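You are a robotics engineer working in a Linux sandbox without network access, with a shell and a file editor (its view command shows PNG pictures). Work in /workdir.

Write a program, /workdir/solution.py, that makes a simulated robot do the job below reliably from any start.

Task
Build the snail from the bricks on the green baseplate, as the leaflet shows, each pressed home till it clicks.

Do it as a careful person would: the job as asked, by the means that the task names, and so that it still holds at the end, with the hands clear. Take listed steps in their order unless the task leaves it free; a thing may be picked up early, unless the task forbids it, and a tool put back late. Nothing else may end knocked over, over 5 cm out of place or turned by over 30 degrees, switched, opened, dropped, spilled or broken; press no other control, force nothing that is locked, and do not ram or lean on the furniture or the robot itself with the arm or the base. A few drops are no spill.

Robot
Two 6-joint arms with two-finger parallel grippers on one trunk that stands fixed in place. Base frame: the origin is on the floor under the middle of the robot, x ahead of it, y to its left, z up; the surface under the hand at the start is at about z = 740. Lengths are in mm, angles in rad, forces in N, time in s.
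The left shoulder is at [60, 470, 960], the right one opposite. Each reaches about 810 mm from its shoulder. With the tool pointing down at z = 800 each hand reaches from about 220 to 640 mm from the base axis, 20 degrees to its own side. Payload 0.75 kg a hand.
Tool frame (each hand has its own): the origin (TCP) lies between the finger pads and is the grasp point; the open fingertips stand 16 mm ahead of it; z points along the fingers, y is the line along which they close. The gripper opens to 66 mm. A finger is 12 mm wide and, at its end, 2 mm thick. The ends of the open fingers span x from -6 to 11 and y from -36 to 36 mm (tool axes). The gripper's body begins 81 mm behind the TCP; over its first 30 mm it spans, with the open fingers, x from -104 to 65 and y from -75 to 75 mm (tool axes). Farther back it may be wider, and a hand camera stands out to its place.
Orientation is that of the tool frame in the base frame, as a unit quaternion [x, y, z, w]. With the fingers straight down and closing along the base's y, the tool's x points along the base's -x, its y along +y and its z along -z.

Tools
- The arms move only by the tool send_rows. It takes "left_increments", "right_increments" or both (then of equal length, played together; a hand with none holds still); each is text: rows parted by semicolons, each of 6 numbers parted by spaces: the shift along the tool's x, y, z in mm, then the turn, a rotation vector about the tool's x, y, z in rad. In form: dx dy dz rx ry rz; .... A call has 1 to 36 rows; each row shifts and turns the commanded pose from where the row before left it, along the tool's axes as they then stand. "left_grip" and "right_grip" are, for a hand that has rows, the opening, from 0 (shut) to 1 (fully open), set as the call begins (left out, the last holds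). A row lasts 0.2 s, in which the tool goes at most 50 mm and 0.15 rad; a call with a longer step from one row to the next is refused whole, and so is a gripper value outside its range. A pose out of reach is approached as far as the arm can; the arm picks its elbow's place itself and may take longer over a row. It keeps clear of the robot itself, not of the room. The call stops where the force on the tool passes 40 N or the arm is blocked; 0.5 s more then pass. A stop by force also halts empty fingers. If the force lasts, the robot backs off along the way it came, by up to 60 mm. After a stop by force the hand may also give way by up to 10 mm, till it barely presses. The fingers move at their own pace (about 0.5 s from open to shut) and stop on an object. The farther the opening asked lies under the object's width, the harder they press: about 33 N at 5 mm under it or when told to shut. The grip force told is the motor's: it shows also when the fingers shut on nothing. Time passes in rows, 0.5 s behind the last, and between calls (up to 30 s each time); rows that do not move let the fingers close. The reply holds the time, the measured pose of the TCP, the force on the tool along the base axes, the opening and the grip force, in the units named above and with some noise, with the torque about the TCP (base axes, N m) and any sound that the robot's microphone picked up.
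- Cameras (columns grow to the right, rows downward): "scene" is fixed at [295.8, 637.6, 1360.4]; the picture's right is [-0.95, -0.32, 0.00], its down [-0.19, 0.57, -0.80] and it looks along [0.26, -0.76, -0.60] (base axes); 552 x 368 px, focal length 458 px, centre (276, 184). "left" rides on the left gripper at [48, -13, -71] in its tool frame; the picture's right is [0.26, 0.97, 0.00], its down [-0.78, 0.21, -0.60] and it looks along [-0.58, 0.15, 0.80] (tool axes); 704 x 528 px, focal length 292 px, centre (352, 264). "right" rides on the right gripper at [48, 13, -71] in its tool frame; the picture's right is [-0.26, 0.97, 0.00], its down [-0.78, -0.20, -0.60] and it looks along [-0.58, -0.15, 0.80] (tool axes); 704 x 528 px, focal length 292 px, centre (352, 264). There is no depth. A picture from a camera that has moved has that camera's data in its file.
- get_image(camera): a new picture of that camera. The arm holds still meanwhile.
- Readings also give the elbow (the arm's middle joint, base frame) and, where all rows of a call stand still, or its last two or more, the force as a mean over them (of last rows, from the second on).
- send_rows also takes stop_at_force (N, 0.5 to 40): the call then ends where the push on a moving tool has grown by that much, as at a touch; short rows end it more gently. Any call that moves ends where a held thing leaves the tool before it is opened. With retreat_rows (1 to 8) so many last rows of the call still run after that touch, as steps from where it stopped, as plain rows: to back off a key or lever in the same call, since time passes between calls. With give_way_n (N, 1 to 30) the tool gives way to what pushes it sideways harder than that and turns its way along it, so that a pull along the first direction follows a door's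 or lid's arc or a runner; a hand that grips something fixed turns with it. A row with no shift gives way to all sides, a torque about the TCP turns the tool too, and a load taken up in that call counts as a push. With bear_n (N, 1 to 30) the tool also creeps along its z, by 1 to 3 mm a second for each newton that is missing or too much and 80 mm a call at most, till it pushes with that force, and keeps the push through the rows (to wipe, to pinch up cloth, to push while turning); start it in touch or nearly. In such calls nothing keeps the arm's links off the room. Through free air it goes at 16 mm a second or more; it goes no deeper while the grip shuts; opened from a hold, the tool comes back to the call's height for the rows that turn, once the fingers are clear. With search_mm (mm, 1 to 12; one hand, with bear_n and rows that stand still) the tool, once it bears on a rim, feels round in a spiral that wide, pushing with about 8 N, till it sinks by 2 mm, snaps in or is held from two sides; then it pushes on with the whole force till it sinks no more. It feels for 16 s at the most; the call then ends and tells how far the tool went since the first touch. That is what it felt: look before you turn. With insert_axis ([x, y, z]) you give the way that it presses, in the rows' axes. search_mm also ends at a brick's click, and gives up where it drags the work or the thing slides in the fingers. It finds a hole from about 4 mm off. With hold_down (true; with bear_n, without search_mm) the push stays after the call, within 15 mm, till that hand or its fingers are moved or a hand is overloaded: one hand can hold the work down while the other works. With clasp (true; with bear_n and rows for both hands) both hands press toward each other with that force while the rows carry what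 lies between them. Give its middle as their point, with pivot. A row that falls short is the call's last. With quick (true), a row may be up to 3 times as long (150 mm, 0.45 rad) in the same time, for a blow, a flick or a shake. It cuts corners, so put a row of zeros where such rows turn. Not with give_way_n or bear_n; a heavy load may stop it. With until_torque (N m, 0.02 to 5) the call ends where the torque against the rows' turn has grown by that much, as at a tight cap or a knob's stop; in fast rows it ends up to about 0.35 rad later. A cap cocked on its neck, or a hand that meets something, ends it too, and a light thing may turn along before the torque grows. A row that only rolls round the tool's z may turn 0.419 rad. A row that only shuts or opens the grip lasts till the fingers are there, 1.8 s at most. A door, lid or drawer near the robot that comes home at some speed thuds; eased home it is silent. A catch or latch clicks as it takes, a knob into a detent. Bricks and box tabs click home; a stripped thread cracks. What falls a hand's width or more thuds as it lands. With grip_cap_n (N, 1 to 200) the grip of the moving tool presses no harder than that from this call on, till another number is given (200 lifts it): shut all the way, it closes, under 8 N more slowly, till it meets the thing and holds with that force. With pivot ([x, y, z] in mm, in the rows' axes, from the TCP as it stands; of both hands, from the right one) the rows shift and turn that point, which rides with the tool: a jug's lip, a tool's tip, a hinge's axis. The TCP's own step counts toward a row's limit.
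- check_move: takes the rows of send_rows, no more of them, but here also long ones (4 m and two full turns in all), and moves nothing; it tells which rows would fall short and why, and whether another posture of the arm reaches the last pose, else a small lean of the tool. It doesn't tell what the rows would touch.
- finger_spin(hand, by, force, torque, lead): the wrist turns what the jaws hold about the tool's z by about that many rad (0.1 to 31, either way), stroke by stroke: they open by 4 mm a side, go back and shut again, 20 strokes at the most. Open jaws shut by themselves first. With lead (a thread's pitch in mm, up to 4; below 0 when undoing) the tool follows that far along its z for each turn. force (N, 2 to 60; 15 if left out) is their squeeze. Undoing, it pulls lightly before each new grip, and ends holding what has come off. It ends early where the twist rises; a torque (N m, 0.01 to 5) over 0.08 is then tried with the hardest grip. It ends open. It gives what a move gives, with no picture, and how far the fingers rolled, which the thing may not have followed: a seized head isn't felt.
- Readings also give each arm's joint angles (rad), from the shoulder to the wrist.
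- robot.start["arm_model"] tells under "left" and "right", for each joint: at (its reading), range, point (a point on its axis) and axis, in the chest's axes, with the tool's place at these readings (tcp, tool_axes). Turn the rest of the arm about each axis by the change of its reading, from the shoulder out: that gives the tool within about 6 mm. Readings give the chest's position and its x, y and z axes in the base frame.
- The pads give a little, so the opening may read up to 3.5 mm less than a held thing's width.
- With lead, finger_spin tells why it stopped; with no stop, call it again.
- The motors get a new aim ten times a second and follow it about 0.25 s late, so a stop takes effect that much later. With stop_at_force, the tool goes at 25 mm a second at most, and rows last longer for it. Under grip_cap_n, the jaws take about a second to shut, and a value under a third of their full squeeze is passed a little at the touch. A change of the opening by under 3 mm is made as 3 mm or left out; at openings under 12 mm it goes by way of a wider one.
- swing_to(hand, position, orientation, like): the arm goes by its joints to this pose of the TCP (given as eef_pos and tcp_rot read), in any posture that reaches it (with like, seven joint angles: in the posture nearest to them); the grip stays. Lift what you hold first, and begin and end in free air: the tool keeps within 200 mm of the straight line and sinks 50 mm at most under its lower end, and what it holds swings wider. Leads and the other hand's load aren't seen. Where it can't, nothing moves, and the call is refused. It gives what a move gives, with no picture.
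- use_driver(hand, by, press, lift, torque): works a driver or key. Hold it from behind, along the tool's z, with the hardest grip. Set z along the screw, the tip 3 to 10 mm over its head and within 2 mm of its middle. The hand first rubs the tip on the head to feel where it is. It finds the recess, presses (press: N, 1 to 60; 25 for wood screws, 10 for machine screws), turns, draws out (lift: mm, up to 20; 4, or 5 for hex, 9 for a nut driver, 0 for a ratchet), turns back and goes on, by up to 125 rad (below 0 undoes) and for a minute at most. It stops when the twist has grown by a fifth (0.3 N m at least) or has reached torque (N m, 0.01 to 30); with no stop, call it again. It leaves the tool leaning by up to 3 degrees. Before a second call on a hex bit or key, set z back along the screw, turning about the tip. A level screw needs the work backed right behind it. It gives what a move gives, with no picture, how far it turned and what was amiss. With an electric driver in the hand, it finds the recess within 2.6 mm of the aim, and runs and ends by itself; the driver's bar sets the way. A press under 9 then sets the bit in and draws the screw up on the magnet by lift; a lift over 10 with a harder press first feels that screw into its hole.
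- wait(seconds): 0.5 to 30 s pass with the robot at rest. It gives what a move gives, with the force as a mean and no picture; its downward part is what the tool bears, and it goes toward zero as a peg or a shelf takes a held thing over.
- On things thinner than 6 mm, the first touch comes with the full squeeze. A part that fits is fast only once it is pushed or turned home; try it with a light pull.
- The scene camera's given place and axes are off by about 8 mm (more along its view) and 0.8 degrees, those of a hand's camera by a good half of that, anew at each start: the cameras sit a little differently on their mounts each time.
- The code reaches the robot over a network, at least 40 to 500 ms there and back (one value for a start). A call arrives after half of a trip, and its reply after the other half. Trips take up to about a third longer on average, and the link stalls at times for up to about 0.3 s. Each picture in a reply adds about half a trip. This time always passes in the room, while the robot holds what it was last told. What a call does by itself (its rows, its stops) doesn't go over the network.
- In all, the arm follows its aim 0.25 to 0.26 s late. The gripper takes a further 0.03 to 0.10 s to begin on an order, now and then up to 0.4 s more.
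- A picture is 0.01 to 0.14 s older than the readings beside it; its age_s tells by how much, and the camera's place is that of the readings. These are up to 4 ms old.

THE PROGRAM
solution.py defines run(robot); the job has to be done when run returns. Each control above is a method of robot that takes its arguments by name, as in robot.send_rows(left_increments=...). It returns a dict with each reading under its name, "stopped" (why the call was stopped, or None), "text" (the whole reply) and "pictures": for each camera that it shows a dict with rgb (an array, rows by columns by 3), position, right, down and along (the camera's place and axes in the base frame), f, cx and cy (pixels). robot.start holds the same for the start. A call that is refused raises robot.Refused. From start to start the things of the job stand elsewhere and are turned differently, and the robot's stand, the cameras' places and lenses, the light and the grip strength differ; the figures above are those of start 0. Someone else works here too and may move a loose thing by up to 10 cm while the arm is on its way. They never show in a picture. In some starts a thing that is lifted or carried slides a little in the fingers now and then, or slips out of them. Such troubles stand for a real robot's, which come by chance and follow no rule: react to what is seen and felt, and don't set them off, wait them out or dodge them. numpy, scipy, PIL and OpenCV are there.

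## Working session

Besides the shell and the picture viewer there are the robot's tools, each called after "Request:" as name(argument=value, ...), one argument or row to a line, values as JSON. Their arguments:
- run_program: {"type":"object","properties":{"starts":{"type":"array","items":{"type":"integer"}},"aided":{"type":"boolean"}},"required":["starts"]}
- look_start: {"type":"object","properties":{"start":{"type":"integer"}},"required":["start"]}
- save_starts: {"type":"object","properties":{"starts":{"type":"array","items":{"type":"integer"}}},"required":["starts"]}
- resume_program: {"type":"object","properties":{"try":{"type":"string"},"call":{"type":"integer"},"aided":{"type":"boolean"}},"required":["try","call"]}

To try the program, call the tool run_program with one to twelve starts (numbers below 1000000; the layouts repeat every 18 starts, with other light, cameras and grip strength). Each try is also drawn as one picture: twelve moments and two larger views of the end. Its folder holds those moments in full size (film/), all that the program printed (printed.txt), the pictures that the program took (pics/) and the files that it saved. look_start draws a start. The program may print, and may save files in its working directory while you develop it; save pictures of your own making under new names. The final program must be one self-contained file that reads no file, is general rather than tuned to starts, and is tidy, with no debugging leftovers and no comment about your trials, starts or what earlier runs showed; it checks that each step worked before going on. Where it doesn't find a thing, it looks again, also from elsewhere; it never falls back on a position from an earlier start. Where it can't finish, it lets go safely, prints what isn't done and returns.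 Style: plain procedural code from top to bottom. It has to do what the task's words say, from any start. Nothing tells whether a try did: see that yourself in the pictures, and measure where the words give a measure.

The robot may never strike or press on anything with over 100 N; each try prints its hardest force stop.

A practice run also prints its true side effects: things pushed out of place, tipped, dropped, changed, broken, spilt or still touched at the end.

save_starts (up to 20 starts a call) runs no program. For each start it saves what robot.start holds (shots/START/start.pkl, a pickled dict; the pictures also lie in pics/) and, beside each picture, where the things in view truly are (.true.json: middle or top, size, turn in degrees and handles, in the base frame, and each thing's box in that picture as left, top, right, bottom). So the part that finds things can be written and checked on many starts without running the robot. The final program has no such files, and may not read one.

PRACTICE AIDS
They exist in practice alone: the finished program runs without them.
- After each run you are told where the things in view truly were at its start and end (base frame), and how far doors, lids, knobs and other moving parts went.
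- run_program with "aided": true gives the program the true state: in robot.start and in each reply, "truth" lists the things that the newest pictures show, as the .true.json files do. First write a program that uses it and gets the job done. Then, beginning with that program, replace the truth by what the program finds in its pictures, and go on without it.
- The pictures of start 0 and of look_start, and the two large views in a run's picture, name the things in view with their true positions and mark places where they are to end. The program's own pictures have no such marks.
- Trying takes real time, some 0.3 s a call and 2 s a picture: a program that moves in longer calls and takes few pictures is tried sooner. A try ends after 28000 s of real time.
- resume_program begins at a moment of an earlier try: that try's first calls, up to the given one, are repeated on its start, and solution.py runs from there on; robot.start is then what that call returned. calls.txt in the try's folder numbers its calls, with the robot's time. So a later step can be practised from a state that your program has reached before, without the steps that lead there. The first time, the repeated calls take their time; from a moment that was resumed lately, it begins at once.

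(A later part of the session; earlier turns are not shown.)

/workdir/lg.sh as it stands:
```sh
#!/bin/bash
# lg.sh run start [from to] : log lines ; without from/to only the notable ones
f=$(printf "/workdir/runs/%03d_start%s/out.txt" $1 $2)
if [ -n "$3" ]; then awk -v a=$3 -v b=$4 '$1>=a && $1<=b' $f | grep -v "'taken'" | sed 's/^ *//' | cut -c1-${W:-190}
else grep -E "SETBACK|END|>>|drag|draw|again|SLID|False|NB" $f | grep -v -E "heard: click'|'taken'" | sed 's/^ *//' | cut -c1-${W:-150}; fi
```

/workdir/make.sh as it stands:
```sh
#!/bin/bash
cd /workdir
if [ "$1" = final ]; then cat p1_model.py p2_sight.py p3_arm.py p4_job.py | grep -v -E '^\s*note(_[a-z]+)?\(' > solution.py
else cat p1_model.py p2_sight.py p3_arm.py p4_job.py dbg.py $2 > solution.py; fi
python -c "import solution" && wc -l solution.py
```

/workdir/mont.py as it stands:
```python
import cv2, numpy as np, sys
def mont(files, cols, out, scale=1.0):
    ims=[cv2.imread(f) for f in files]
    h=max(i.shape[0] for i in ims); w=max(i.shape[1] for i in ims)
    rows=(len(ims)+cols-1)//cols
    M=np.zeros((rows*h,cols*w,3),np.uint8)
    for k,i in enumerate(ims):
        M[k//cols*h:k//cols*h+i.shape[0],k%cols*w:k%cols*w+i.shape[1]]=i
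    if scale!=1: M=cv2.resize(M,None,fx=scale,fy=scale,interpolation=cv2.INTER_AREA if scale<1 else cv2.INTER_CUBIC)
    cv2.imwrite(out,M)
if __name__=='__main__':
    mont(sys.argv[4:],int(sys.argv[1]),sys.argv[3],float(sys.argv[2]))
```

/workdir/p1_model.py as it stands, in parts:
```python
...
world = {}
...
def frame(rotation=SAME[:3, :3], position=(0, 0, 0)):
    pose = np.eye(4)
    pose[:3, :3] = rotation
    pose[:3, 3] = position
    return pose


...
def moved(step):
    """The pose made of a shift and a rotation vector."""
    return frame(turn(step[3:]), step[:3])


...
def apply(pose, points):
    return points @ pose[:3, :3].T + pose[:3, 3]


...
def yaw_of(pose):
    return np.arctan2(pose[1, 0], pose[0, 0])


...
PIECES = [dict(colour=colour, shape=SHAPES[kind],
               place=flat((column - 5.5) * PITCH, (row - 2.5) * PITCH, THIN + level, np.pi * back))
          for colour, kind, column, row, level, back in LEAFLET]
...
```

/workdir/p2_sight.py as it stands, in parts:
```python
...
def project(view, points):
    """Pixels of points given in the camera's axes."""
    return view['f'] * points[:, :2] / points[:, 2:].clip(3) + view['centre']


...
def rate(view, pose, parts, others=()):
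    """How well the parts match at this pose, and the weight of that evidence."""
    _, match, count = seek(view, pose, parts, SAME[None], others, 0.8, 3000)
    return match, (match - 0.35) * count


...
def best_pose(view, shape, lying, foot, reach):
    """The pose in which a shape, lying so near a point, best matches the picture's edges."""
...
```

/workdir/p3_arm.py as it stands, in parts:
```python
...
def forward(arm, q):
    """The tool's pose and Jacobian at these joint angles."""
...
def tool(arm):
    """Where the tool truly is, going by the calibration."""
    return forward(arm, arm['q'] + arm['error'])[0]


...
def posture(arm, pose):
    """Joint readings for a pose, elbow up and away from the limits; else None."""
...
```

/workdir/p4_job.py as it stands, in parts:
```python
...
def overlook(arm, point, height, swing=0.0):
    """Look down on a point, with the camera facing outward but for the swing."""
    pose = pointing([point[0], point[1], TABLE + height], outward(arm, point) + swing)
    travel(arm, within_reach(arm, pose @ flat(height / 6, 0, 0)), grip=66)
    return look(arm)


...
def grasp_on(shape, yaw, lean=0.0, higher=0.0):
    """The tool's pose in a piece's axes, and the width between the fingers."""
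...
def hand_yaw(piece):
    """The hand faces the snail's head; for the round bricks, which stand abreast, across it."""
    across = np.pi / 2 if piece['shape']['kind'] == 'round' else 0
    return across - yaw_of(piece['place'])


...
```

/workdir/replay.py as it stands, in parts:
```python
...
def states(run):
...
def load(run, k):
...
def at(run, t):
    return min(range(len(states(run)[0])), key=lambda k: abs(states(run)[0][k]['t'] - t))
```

```bash
cd /workdir; cat > dl.sh <<'EOF'
#!/bin/bash
# dl.sh run start t0 t1 : drop-recovery log, condensed
grep -E "DROP|SETBACK|shift|scan d.*ASTRAY|>>|PIECE|regrasp|grasp miss.*XX" $(printf "runs/%03d_start%s/out.txt" $1 $2) | grep -v "heard: click" | awk -v a=$3 -v b=$4 '$1>=a && $1<=b' | sed -E 's/^ *//; s/ c[0-9]+ +/ /; s/([0-9])\.[0-9]([] ])/\1\2/g; s/ \(the readings.*//; s/; [a-z]+ [0-9a-z]+ \[[^]]*\] up \[0 0 1\] ev [0-9]+//g' | cut -c1-${W:-130}
EOF
sed -i 's/s\/(\[0-9\])\\.\[0-9\](\[\] \])\/\\1\\2\/g/s\/([0-9]{3})\\.[0-9]([] ])\/\\1\\2\/g/' dl.sh; chmod +x dl.sh; echo == 2; ./dl.sh 31 2 894 1500 | head -24; echo == 5; ./dl.sh 31 5 739 1900 | head -30; echo == 9; ./dl.sh 31 9 0 1900 | head -26; echo == 10; ./dl.sh 31 10 0 1900 | head -26; echo == 13;  ./dl.sh 31 13 300 1900 | head -44
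```

```text
== 2
894 scan d43 k88 yellow 2x2 [471 -439 756] up [0.0 1.0 0.0] ev 27 ASTRAY
894 shift right yellow 2x2 [471 -439 756] to [480 -440 742] up 0.00 1.00
900 scan d44 k89 yellow 2x2 [467 -440 756] up [0.0 1.0 0.0] ev 36 ASTRAY
934 scan d45 k90 yellow 2x2 [482 -438 765] up [-0.0 0.0 -1.0] ev 41 ASTRAY
934 shift right yellow 2x2 [482 -438 765] to [489 -439 758] up -1.00 -0.07
946 scan d46 k91 yellow 2x2 [480 -440 764] up [-0.0 0.0 -1.0] ev 48 ASTRAY
975 scan d47 k92 yellow 2x2 [471 -439 756] up [0.0 1.0 0.0] ev 26 ASTRAY
975 shift right yellow 2x2 [471 -439 756] to [480 -440 742] up 0.00 1.00
980 scan d48 k93 yellow 2x2 [467 -440 756] up [0.0 1.0 0.0] ev 36 ASTRAY
1015 scan d49 k94 yellow 2x2 [483 -436 765] up [-0.0 0.0 -1.0] ev 41 ASTRAY
1015 shift right yellow 2x2 [483 -436 765] to [489 -439 758] up -1.00 -0.07
1026 scan d50 k95 yellow 2x2 [482 -438 764] up [-0.0 0.0 -1.0] ev 49 ASTRAY
1055 scan d51 k96 yellow 2x2 [471 -440 757] up [0.0 1.0 0.0] ev 25 ASTRAY
1055 shift right yellow 2x2 [471 -440 757] to [480 -440 742] up 0.00 1.00
1061 scan d52 k97 yellow 2x2 [467 -441 755] up [0.0 1.0 0.0] ev 43 ASTRAY
1096 scan d53 k98 yellow 2x2 [483 -438 764] up [-0.0 0.0 -1.0] ev 42 ASTRAY
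1096 shift right yellow 2x2 [483 -438 764] to [489 -439 758] up -1.00 -0.07
1108 scan d54 k99 yellow 2x2 [481 -441 764] up [-0.0 0.0 -1.0] ev 49 ASTRAY
1136 scan d55 k100 yellow 2x2 [474 -441 756] up [0.0 1.0 0.0] ev 25 ASTRAY
1136 shift right yellow 2x2 [474 -441 756] to [480 -440 742] up 0.00 1.00
1142 scan d56 k101 yellow 2x2 [470 -442 755] up [0.0 1.0 0.0] ev 40 ASTRAY
1176 scan d57 k102 yellow 2x2 [483 -438 764] up [-0.0 0.0 -1.0] ev 42 ASTRAY
1176 shift right yellow 2x2 [483 -438 764] to [489 -439 758] up -1.00 -0.07
1188 scan d58 k103 yellow 2x2 [481 -440 764] up [-0.0 0.0 -1.0] ev 48 ASTRAY
== 5
797 === PIECE 3 red 2x3
854 === PIECE 4 red 2x3
858 shift left red 2x3 [540 214 739] to [384 4.0 740] up 1.00 1.00
935 === PIECE 5 yellow 2x2
939 shift left yellow 2x2 [523 83.8 738] to [408 -20.0 740] up 1.00 1.00
984 DROP yellow 2x2 share 0.00 lean 0.00 [406 -18.7 801]
986 SETBACK dropped on purpose
1056 === PIECE 6 red 2x2
1075 DROP red 2x2 share 1.00 lean 0.70 [422 -290 856]
1077 SETBACK dropped on purpose
1156 scan d79 k124 red 2x2 [407 -304 790] up [-0.2 -0.0 1.0] ev 35 ASTRAY
1186 shift right red 2x2 [407 -304 790] to [358 -356 744] up 0.98 0.98
1189 SETBACK the brick is not where it was
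1216 scan d92 k138 red 2x2 [405 -303 790] up [-0.2 -0.0 1.0] ev 62 ASTRAY
1246 shift right red 2x2 [405 -303 790] to [358 -356 744] up 0.97 0.97
1249 SETBACK the brick is not where it was
1293 SETBACK no such brick is seen
1347 SETBACK no such brick is seen
1402 SETBACK no such brick is seen
1434 scan d145 k191 red 2x2 [405 -303 790] up [-0.2 -0.0 1.0] ev 62 ASTRAY
1465 shift right red 2x2 [405 -303 790] to [358 -356 744] up 0.97 0.97
1468 SETBACK the brick is not where it was
1512 SETBACK no such brick is seen
1567 SETBACK no such brick is seen
1623 SETBACK no such brick is seen
1655 scan d198 k244 red 2x2 [406 -305 790] up [-0.2 -0.0 1.0] ev 64 ASTRAY
1686 shift right red 2x2 [406 -305 790] to [358 -356 744] up 0.97 0.97
1689 SETBACK the brick is not where it was
1714 scan d212 k258 red 2x2 [413 -298 793] up [-0.0 1.0 -0.0] ev 3 ASTRAY
1741 shift right red 2x2 [413 -298 793] to [369 -346 758] up -0.05 -0.05
== 9
0 === PIECE 0 yellow slope
159 shift right red 2x3 [448 -288 740] to [396 -344 740] up 1.00 1.00
185 shift right yellow 2x3 [490 -216 739] to [540 -344 740] up 1.00 1.00
214 shift right white 2x2 [549 -190 739] to [600 -332 740] up 1.00 1.00
243 shift right red 2x3 [481 -99.9 740] to [480 -416 740] up 1.00 1.00
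315 SETBACK the brick is not where it was
443 === PIECE 1 yellow 2x4
468 DROP yellow 2x4 share 0.50 lean 0.70 [393 -329 811]
470 SETBACK dropped on purpose
784 === PIECE 2 yellow 2x4
987 SETBACK no such brick is seen
1055 SETBACK no such brick is seen
1121 SETBACK no such brick is seen
1188 SETBACK no such brick is seen
1252 SETBACK no such brick is seen
1318 SETBACK no such brick is seen
1382 SETBACK no such brick is seen
1447 SETBACK no such brick is seen
1510 SETBACK no such brick is seen
1577 SETBACK no such brick is seen
1644 SETBACK no such brick is seen
1711 SETBACK no such brick is seen
1774 SETBACK no such brick is seen
== 10
0 === PIECE 0 yellow slope
149 === PIECE 1 yellow 2x4
164 DROP not reachable
164 DROP yellow 2x4 share 0.50 lean -0.50 [357 -324 808]
166 SETBACK dropped on purpose
250 === PIECE 2 yellow 2x4
255 shift left yellow 2x4 [369 130 741] to [312 4.0 740] up 1.00 1.00
260 SETBACK the brick is not where it was
281 shift left yellow 2x4 [423 134 741] to [312 4.0 740] up 1.00 1.00
369 === PIECE 3 red 2x3
369 shift right red 2x3 [527 -94.0 739] to [528 -140 740] up 1.00 1.00
442 === PIECE 4 red 2x3
448 shift left red 2x3 [526 100 742] to [324 40.0 740] up 1.00 1.00
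496 DROP red 2x3 share 0.90 lean 0.00 [355 -107 832]
498 SETBACK dropped on purpose
510 scan d27 k53 red 2x3 [326 -45.4 763] up [-0.0 0.0 -1.0] ev 39 ASTRAY
514 shift right red 2x3 [326 -45.4 763] to [304 -26.7 758] up -1.00 -0.07
527 SETBACK the brick is not where it was
539 scan d30 k56 red 2x3 [326 -45.2 760] up [-0.0 0.0 -1.0] ev 29 ASTRAY
542 shift right red 2x3 [326 -45.2 760] to [304 -26.7 758] up -1.00 -0.07
556 SETBACK the brick is not where it was
568 scan d33 k59 red 2x3 [321 -38.1 761] up [1.0 0.0 0.0] ev 52 ASTRAY
571 shift right red 2x3 [321 -38.1 761] to [515 75.5 742] up 0.00 1.00
581 scan d35 k61 red 2x3 [320 -44.3 755] up [0.0 1.0 0.0] ev 92 ASTRAY
581 shift right red 2x3 [320 -44.3 755] to [502 73.5 746] up 0.00 0.94
587 scan d36 k62 red 2x3 [327 -47.4 764] up [-0.0 0.0 -1.0] ev 38 ASTRAY
== 13
333 === PIECE 1 yellow 2x4
403 === PIECE 2 yellow 2x4
408 shift left yellow 2x4 [509 190 738] to [372 4.0 740] up 1.00 1.00
418 regrasp [-2.0 -1.8 -0.0] [0.1 -26.4 -1.0 0.1 -8.0 1.9]
495 === PIECE 3 red 2x3
513 DROP red 2x3 share 1.00 lean 0.70 [380 -265 828]
515 SETBACK dropped on purpose
523 >> ['stopped in row 3 (right hand): the force on the tool passed its limit at 86 N
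523 SETBACK the arm was stopped
528 >> ['stopped in row 3 (right hand): the force on the tool passed its limit at 92 N
528 SETBACK the arm was stopped
532 >> ['stopped in row 5 (right hand): the force on the tool passed its limit at 64 N
532 SETBACK the arm was stopped
538 >> ['stopped in row 3 (right hand): the force on the tool passed its limit at 67 N
538 SETBACK the arm was stopped
542 >> ['stopped in row 2 (right hand): the force on the tool passed its limit at 58 N
542 SETBACK the arm was stopped
547 >> ['stopped in row 2 (right hand): the force on the tool passed its limit at 58 N
547 SETBACK the arm was stopped
552 >> ['stopped in row 3 (right hand): the force on the tool passed its limit at 81 N
552 SETBACK the arm was stopped
557 >> ['stopped in row 3 (right hand): the force on the tool passed its limit at 86 N
557 SETBACK the arm was stopped
569 scan d28 k52 red 2x3 [370 -345 763] up [-0.0 0.0 -1.0] ev 61 ASTRAY
573 shift right red 2x3 [600 -71.4 739] to [432 -56.0 740] up 1.00 1.00
658 === PIECE 4 red 2x3
658 shift right red 2x3 [370 -345 763] to [477 -402 766] up -1.00 -0.07
671 scan d37 k61 red 2x3 [368 -348 763] up [-0.0 0.0 -1.0] ev 50 ASTRAY
676 regrasp [-2.7 0.1 0.3] [0.2 -19.6 -2.2 6.2 4.2 -7.3]
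709 scan d38 k62 red 2x3 [461 -404 763] up [1.0 0.0 0.0] ev 48 ASTRAY
709 shift right red 2x3 [461 -404 763] to [480 -404 742] up 0.00 1.00
715 scan d39 k63 red 2x3 [480 -400 761] up [1.0 0.0 0.0] ev 37 ASTRAY
715 shift right red 2x3 [480 -400 761] to [478 -394 764] up 0.00 0.00
724 scan d40 k64 red 2x3 [457 -405 762] up [1.0 0.0 0.0] ev 60 ASTRAY
753 scan d41 k65 red 2x3 [481 -406 763] up [1.0 0.0 0.0] ev 105 ASTRAY
753 shift right red 2x3 [481 -406 763] to [483 -403 750] up 0.00 0.92
763 scan d42 k66 red 2x3 [477 -384 764] up [1.0 0.0 0.0] ev 63 ASTRAY
802 scan d43 k67 red 2x3 [474 -412 759] up [1.0 0.0 0.0] ev 38 ASTRAY
802 shift right red 2x3 [474 -412 759] to [483 -415 750] up 0.00 0.92
812 scan d44 k68 red 2x3 [472 -404 763] up [-0.0 0.0 -1.0] ev 59 ASTRAY
812 shift right red 2x3 [472 -404 763] to [489 -402 758] up -1.00 -0.07
829 scan d45 k69 red 2x3 [471 -408 762] up [-0.0 0.0 -1.0] ev 61 ASTRAY
858 scan d46 k70 red 2x3 [472 -405 755] up [0.0 1.0 0.0] ev 34 ASTRAY
858 shift right red 2x3 [472 -405 755] to [480 -404 742] up 0.00 1.00
```

```bash
cd /workdir; W=250 ./lg.sh 31 13 505 570 | head -20; ls runs/031_start13 | head -20; ls runs/031_start13/film; sed -n '/^2[4-6][0-9]/p' runs/031_start13/calls.txt | cut -c1-200 | head -30
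```

```text
508 c271 grasp miss [0.3 -0.6 0.1] width 30.50
513 c273 DROP red 2x3 share 1.00 lean 0.70 [380.9 -265.4 828.2]
515 c274 SETBACK dropped on purpose
523 c277    >> ['stopped in row 3 (right hand): the force on the tool passed its limit at 86 N (the readings are from after the stop); the commanded pose is now the measured one']
523 c277 SETBACK the arm was stopped
528 c280    >> ['stopped in row 3 (right hand): the force on the tool passed its limit at 92 N (the readings are from after the stop); the commanded pose is now the measured one']
528 c280 SETBACK the arm was stopped
532 c282    >> ['stopped in row 5 (right hand): the force on the tool passed its limit at 64 N (the readings are from after the stop); the commanded pose is now the measured one']
532 c282 SETBACK the arm was stopped
538 c285    >> ['stopped in row 3 (right hand): the force on the tool passed its limit at 67 N (the readings are from after the stop); the commanded pose is now the measured one']
538 c285 SETBACK the arm was stopped
542 c288    >> ['stopped in row 2 (right hand): the force on the tool passed its limit at 58 N (the readings are from after the stop); the commanded pose is now the measured one']
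542 c288 SETBACK the arm was stopped
547 c291    >> ['stopped in row 2 (right hand): the force on the tool passed its limit at 58 N (the readings are from after the stop); the commanded pose is now the measured one']
547 c291 SETBACK the arm was stopped
552 c294    >> ['stopped in row 3 (right hand): the force on the tool passed its limit at 81 N (the readings are from after the stop); the commanded pose is now the measured one']
552 c294 SETBACK the arm was stopped
557 c297    >> ['stopped in row 3 (right hand): the force on the tool passed its limit at 86 N (the readings are from after the stop); the commanded pose is now the measured one']
557 c297 SETBACK the arm was stopped
569 c305    scan d28 k52 red 2x3 [370.8 -345.4 763.9] up [-0.0 0.0 -1.0] ev 61 ASTRAY
calls.txt
d_000_scan.jpg
d_001_scan.jpg
d_002_scan.jpg
d_003_scan.jpg
d_004_scan.jpg
d_005_p0.jpg
d_006_p0.jpg
d_007_p0.jpg
d_008_p0.jpg
d_009_p0.jpg
d_010_p0.jpg
d_011_p0.jpg
d_012_p0.jpg
d_013_p0.jpg
d_014_p0.jpg
d_015_p0.jpg
d_016_p1.jpg
d_017_p1.jpg
d_018_p1.jpg
00_0s.png
01_59s.png
02_106s.png
03_155s.png
04_192s.png
05_283s.png
06_357s.png
07_495s.png
08_614s.png
09_855s.png
10_1003s.png
11_1168s.png
240 463.9 s swing_to
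241 464.1 s get_image
242 466.0 s send_rows
243 467.9 s send_rows
244 468.1 s get_image
245 470.3 s send_rows
246 470.5 s get_image
247 472.2 s send_rows
248 474.1 s send_rows
249 476.0 s send_rows
250 476.2 s get_image
251 477.9 s send_rows
252 479.7 s send_rows
253 481.4 s send_rows
254 483.1 s send_rows
255 484.9 s send_rows
256 486.6 s send_rows
257 488.3 s send_rows
258 490.1 s send_rows
259 491.8 s send_rows
260 493.8 s send_rows
261 495.4 s send_rows
262 495.6 s get_image
263 498.6 s send_rows
264 499.5 s swing_to
265 499.8 s get_image
266 502.4 s send_rows
267 504.1 s send_rows
268 505.6 s send_rows
269 507.5 s send_rows
```

```bash
cd /workdir; python - <<'EOF'
import replay, cv2, numpy as np, solution as S
T=[]
for s,k in [(0,50),(0,105),(5,123),(5,139),(9,None),(10,54),(10,61),(2,86),(13,62)]:
    run='runs/031_start%d'%s
    if k is None: k=replay.at(run,482)
    arm,view=replay.load(run,k)
    im=view['rgb'][...,::-1].copy(); cv2.putText(im,'%d k%d t%d'%(s,k,view['t']),(5,20),0,.7,(255,0,255),2); T.append(im)
cv2.imwrite('v/a.jpg', cv2.resize(np.vstack([np.hstack(T[i:i+3]) for i in (0,3,6)]),None,fx=.8,fy=.8,interpolation=cv2.INTER_AREA))
EOF
```

```text
(no output)
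```

View /workdir/v/a.jpg

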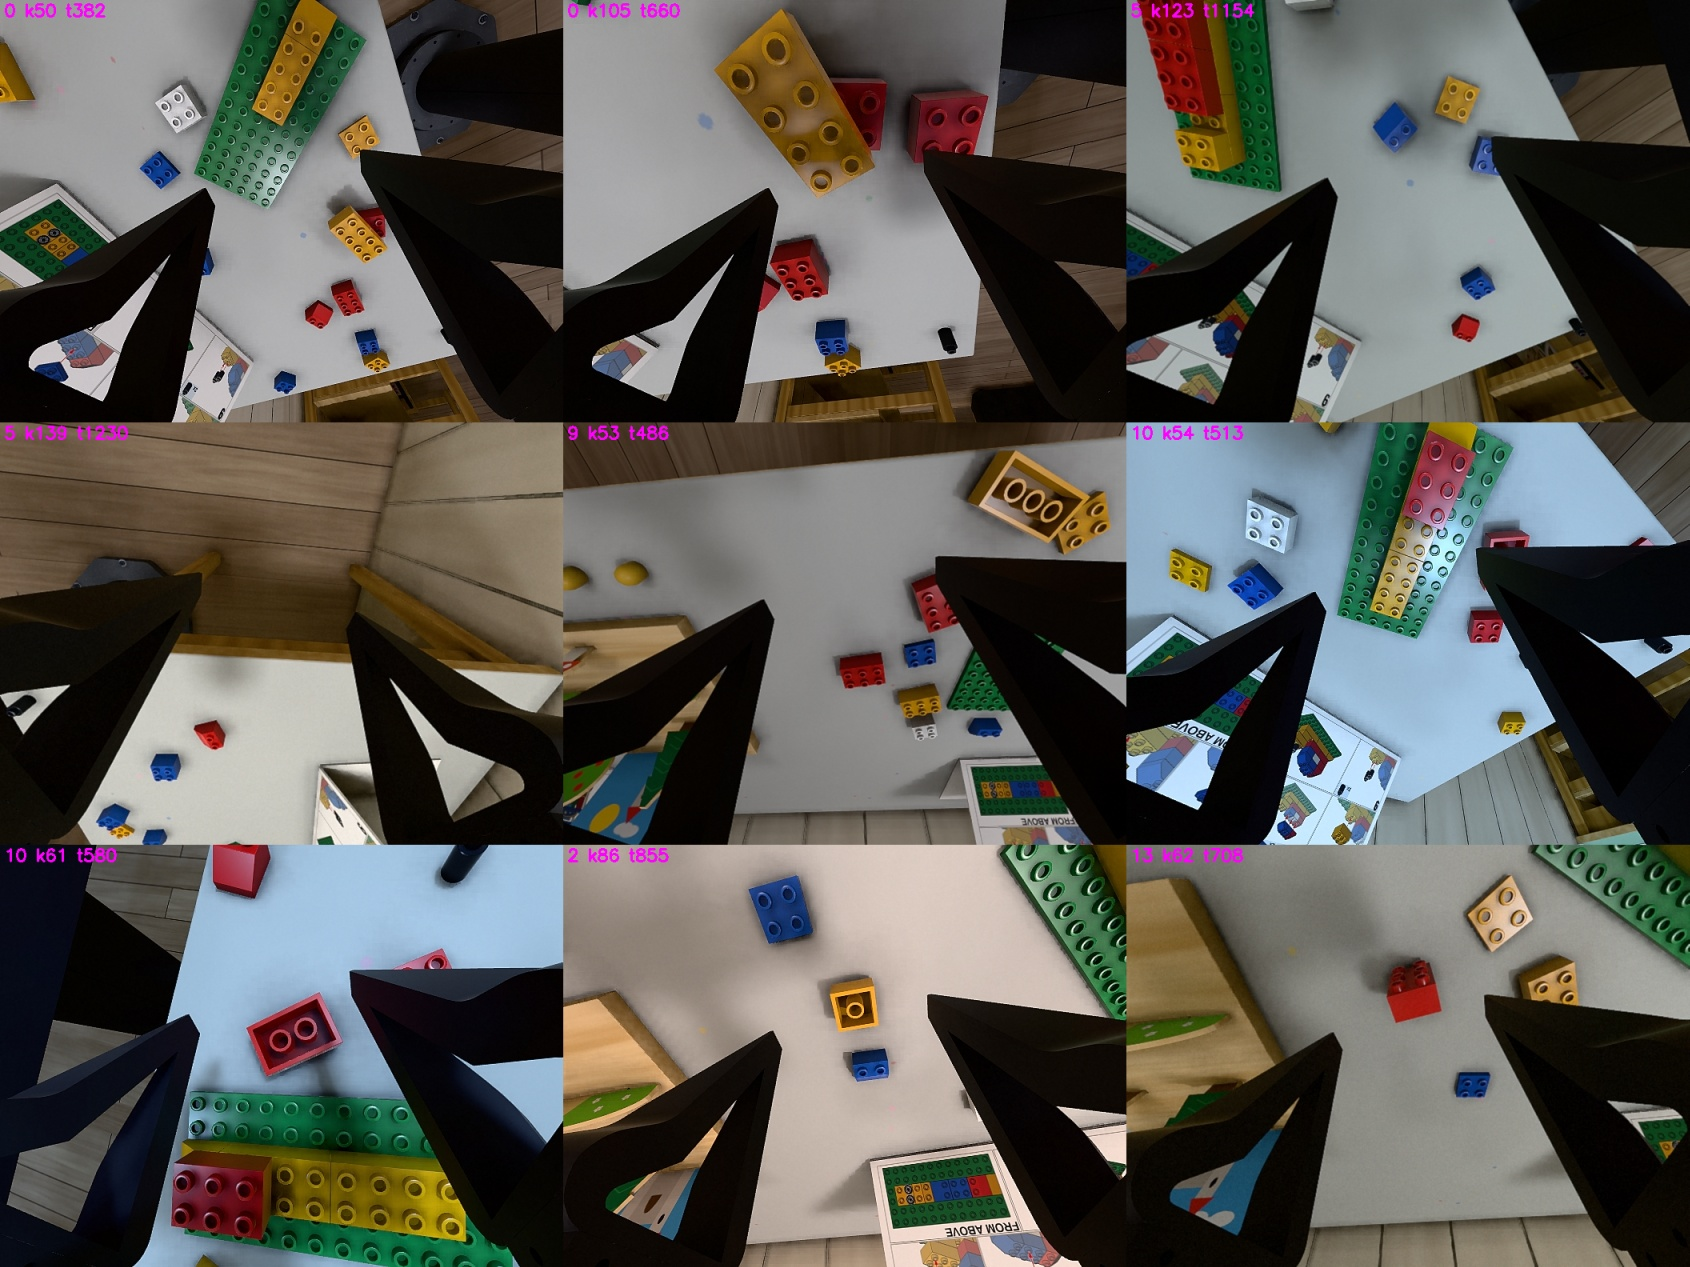

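```bash
cd /workdir; python - <<'EOF'
import replay, numpy as np, solution as S
np.set_printoptions(precision=2, suppress=True, linewidth=150)
run='runs/031_start13'
k=replay.at(run,499.8); arm,view=replay.load(run,k)
print(S.world['base'][:3,3], np.degrees(S.yaw_of(S.world['base'])))
p=S.PIECES[3]
there=S.world['base']@p['place']@S.grasp_on(p['shape'],S.hand_yaw(p))[0]
goal=S.frame(there[:3,:3],[380.9,-265.4,828.2])@S.moved(np.r_[0,0,0,0,.7,0])
print(goal, S.posture(arm,goal), arm['limits'].T)
arm['q']=S.posture(arm,goal); arm['aim']=arm['q']+S.SAG
def send(arm,aims,grip=None,rest=1):
    for a in aims: 
        T=S.forward(arm,a)[0]; print(a, T[:3,3], T[:3,2], np.linalg.cond(S.forward(arm,a)[1]*np.r_[[1/300]*3,1,1,1][:,None]).round())
    return True
S.send=send; S.look=lambda a:None
S.overlook(arm,S.tool(arm)[:3,3],130)
L,_=replay.states(run)
for st in L[k:k+4]: print(st['t'], st['q'])
EOF
sed -n '273,300p' runs/031_start13/calls.txt | tr '\n' ';'; python mont.py 3 1 v/a.jpg runs/031_start13/film/07_495s.png runs/031_start13/film/08_614s.png runs/031_start13/film/09_855s.png
```

```text
[ 411.17 -215.32  741.25] 58.71251916740806
[[  -0.4    -0.85   -0.33  380.9 ]
 [  -0.65    0.52   -0.55 -265.4 ]
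 [   0.65   -0.     -0.76  828.2 ]
 [   0.      0.      0.      1.  ]] [ 0.68  0.74  1.39 -0.24  1.66 -0.31] [[-3.05 -1.82  0.03 -3.05 -1.83 -3.05]
 [ 3.05  1.22  3.11  3.05  2.2   3.05]]
[ 0.68  0.68  1.37 -0.24  1.69 -0.32] [ 393.28 -261.86  856.39] [-0.29 -0.53 -0.8 ] 6.0
[ 0.67  0.63  1.44 -0.22  1.62 -0.29] [ 389.92 -264.37  856.54] [-0.27 -0.48 -0.84] 6.0
[ 0.66  0.58  1.5  -0.19  1.55 -0.26] [ 388.24 -265.48  859.52] [-0.24 -0.43 -0.87] 6.0
[ 0.65  0.53  1.56 -0.17  1.48 -0.23] [ 386.57 -266.6   862.49] [-0.22 -0.38 -0.9 ] 6.0
[ 0.64  0.48  1.61 -0.15  1.41 -0.21] [ 384.89 -267.71  865.48] [-0.19 -0.33 -0.93] 6.0
[ 0.63  0.43  1.67 -0.13  1.35 -0.18] [ 383.22 -268.83  868.46] [-0.16 -0.28 -0.95] 6.0
[ 0.61  0.38  1.72 -0.11  1.28 -0.15] [ 381.54 -269.96  871.44] [-0.13 -0.22 -0.97] 6.0
[ 0.6   0.33  1.78 -0.09  1.21 -0.13] [ 379.85 -271.09  874.42] [-0.1  -0.17 -0.98] 6.0
[ 0.59  0.29  1.83 -0.07  1.14 -0.1 ] [ 378.16 -272.23  877.39] [-0.06 -0.12 -0.99] 6.0
[ 0.58  0.24  1.89 -0.05  1.07 -0.08] [ 376.47 -273.37  880.37] [-0.02 -0.07 -1.  ] 5.0
[ 0.57  0.19  1.94 -0.03  1.01 -0.05] [ 374.78 -274.51  883.35] [ 0.02 -0.02 -1.  ] 5.0
[ 0.56  0.15  1.99 -0.01  0.94 -0.02] [ 373.08 -275.65  886.32] [ 0.06  0.03 -1.  ] 6.0
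499.5 [ 0.46  0.2   2.26 -0.01  0.66 -0.03]
569.4 [ 0.47 -0.06  2.31 -0.01  0.85 -0.03]
573.3 [ 0.64  0.3   1.76 -0.02  1.07 -0.01]
583.5 [ 0.54  0.97  1.06  0.6   0.58 -0.97]
273 519.4 s send_rows;274 521.3 s send_rows;275 522.6 s send_rows;276 524.7 s send_rows;277 526.7 s send_rows;278 528.0 s send_rows;279 530.1 s send_rows;280 532.3 s send_rows;281 534.4 s send_rows;282 536.3 s send_rows;283 537.5 s send_rows;284 539.5 s send_rows;285 541.3 s send_rows;286 542.4 s send_rows;287 544.4 s send_rows;288 546.2 s send_rows;289 547.2 s send_rows;290 549.3 s send_rows;291 551.1 s send_rows;292 552.3 s send_rows;293 554.3 s send_rows;294 556.0 s send_rows;295 557.3 s send_rows;296 559.3 s send_rows;297 561.0 s send_rows;298 562.7 s send_rows;299 564.1 s send_rows;300 565.8 s send_rows;
```

View /workdir/v/a.jpg

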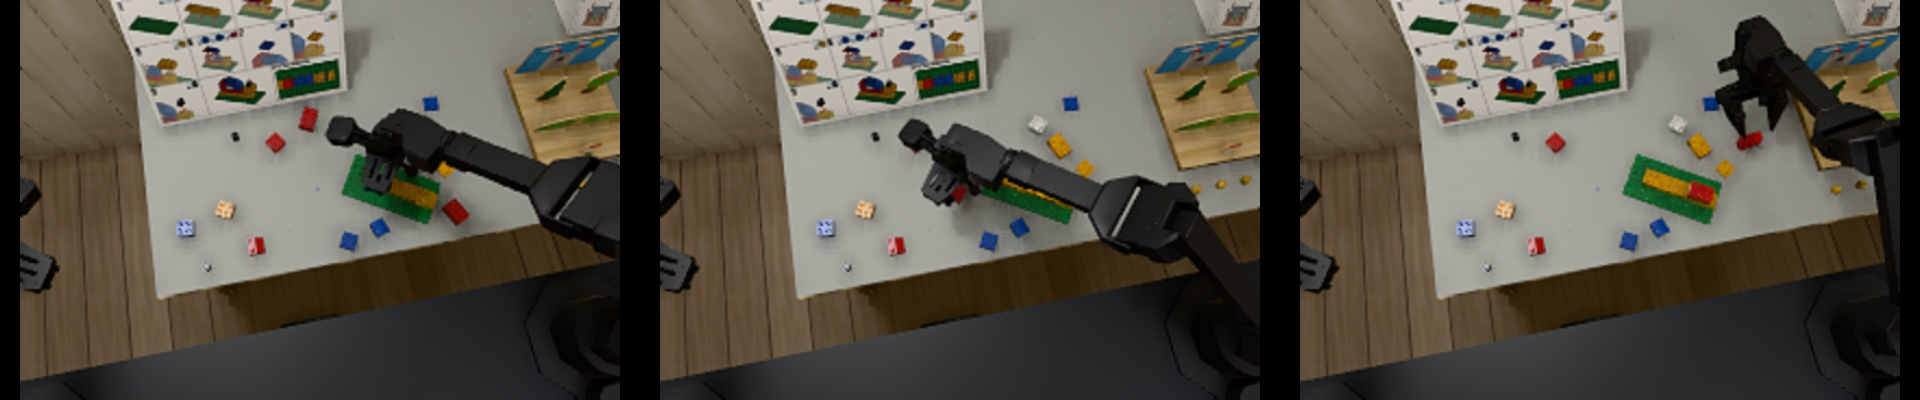

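```bash
cd /workdir; cat > solution.py <<'EOF'
import numpy as np
def run(robot):
    r = robot.start
    def show(r): print(r.get('time_s'), r['right_eef_pos'], r['right_tcp_rot'], r['right_joint angles'], r['right_wrist_force'], r['right_torque'], r['right_gripper_width'], r.get('stopped'))
    show(r)
    robot.get_image(camera='scene'); robot.get_image(camera='right')
    show(robot.wait(seconds=1))
EOF
```

```text
(no output)
```

Request:
resume_program(
  try="runs/031_start13",
  call=275,
)

```text
start 13: the program ran to its end; ended at 525 s after 3 calls; force stops 1, the hardest at 86 N; side effects: snail is still touched; picture: runs/032_start13/film.png
truly, at the start (base frame, mm): green base plate middle [447.0, -61.0, 745.0], turned 83.0 degrees; yellow two-by-two sloped brick middle [619.0, -295.0, 752.0], turned 156.0 degrees; yellow two-by-four brick middle [511.0, 188.0, 752.0], turned 31.0 degrees; yellow two-by-four brick middle [567.0, -170.0, 752.0], turned 66.0 degrees; red two-by-three brick middle [605.0, -77.0, 752.0], turned 152.0 degrees; red two-by-three brick middle [360.0, -236.0, 752.0], turned -15.0 degrees; yellow two-by-two brick middle [434.0, 129.0, 752.0], turned -119.0 degrees; red two-by-two brick middle [564.0, 3.0, 752.0], turned 34.0 degrees; white two-by-two brick middle [554.0, -266.0, 752.0], turned -132.0 degrees; blue two-by-two brick middle [322.0, -106.0, 752.0], turned -117.0 degrees; yellow two-by-three brick middle [434.0, -237.0, 752.0], turned 170.0 degrees; red two-by-two sloped brick middle [348.0, 80.0, 752.0], turned -90.0 degrees; blue two-by-two brick middle [411.0, 214.0, 752.0], turned -7.0 degrees; blue two-by-two sloped brick middle [338.0, -175.0, 752.0], turned -72.0 degrees; blue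 two-by-two building plate middle [594.0, -354.0, 745.0], turned 83.0 degrees; yellow two-by-two building plate middle [438.0, -343.0, 745.0], turned 35.0 degrees
truly, at the end (base frame, mm): green base plate middle [417.0, -219.0, 745.0], turned 58.0 degrees; yellow two-by-two sloped brick middle [375.0, -287.0, 758.0], turned -122.0 degrees; yellow two-by-four brick middle [434.0, -192.0, 758.0], turned -122.0 degrees; yellow two-by-four brick middle [400.0, -246.0, 758.0], turned -122.0 degrees; red two-by-three brick middle [605.0, -77.0, 752.0], turned 152.0 degrees; red two-by-three brick middle [346.0, -359.0, 752.0], turned -101.0 degrees; yellow two-by-two brick middle [434.0, 129.0, 752.0], turned -119.0 degrees; red two-by-two brick middle [564.0, 3.0, 752.0], turned 34.0 degrees; white two-by-two brick middle [554.0, -266.0, 752.0], turned -132.0 degrees; blue two-by-two brick middle [322.0, -106.0, 752.0], turned -117.0 degrees; yellow two-by-three brick middle [497.0, -300.0, 752.0], turned -159.0 degrees; red two-by-two sloped brick middle [348.0, 80.0, 752.0], turned -90.0 degrees; blue two-by-two brick middle [411.0, 214.0, 752.0], turned -7.0 degrees; blue two-by-two sloped brick middle [338.0, -175.0, 752.0], turned -72.0 degrees; blue two-by-two building plate middle [594.0, -354.0, 745.0], turned 83.0 degrees; yellow two-by-two building plate middle [438.0, -343.0, 745.0], turned 35.0 degrees
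522.6 [336.0, -328.6, 779.5] [-0.244, 0.969, 0.002, 0.025] [0.478, 0.278, 0.0, 2.299, -0.016, 0.518, -0.002] [-1.9, 0.2, 7.8] [-0.35, -0.14, -0.06] 65.1 stopped in row 3 (right hand): the force on the tool passed its limit at 86 N (the readings are from after the stop); the commanded pose is now the measured one
525.0 [335.9, -328.5, 779.6] [-0.244, 0.969, 0.002, 0.025] [0.48, 0.278, 0.0, 2.299, -0.016, 0.518, -0.002] [-0.6, 0.7, 2.7] [-0.15, -0.04, -0.05] 65.3 None
```

```bash
cd /workdir; ./make.sh dev >/dev/null; python - <<'EOF'
import replay, cv2, numpy as np, solution as S
T=[]
def top(s,k,sh,lying,foot,z):
    arm,view=replay.load('runs/031_start%d'%s,k)
    pose=S.best_pose(view,sh,lying,np.r_[foot,740.],(14,14))@lying
    print(s,k,pose[:3,3],S.rate(view,pose,[(sh,S.SAME)]))
    g=np.mgrid[-32:32:.125,-32:32:.125]; P=np.c_[g[1].ravel(),g[0].ravel(),np.full(g[0].size,z)]
    uv=S.project(view,S.apply(np.linalg.inv(view['pose'])@pose,P)).astype(np.float32).reshape(512,512,2)
    im=cv2.remap(view['rgb'][...,::-1].copy(),uv[...,0],uv[...,1],cv2.INTER_CUBIC)
    for x in range(-32,32,4): cv2.line(im,((x+32)*8,250),((x+32)*8,262),(0,255,0)); cv2.line(im,(250,(x+32)*8),(262,(x+32)*8),(0,255,0))
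    T.append(im)
def crop(s,k,p):
    arm,view=replay.load('runs/031_start%d'%s,k)
    u,v=S.project(view,S.apply(np.linalg.inv(view['pose']),np.array([p],float)))[0].astype(int)
    T.append(cv2.resize(cv2.copyMakeBorder(view['rgb'][...,::-1].copy(),80,80,80,80,0)[v:v+160,u:u+160],(512,512),interpolation=cv2.INTER_CUBIC))
H=S.SHAPES
top(10,61,H['2x3'],H['2x3']['fallen'][2],[326,-45],0)
top(2,86,H['2x2'],H['2x2']['fallen'][1],[498,-450],0)
crop(2,84,[487,-451,756]); crop(2,85,[487,-451,756]); crop(5,41,[581,-8,755]); crop(5,40,[370,-334,755])
cv2.imwrite('v/a.jpg', np.vstack([np.hstack(T[i:i+3]) for i in (0,3)]))
EOF
```

```text
10 61 [325.92994826 -49.10045689 760.1297475 ] (0.8046454191207886, 53.19351403713227)
2 86 [ 498.50093787 -450.71342239  764.91578115] (0.8826332688331604, 49.53489400148392)
```

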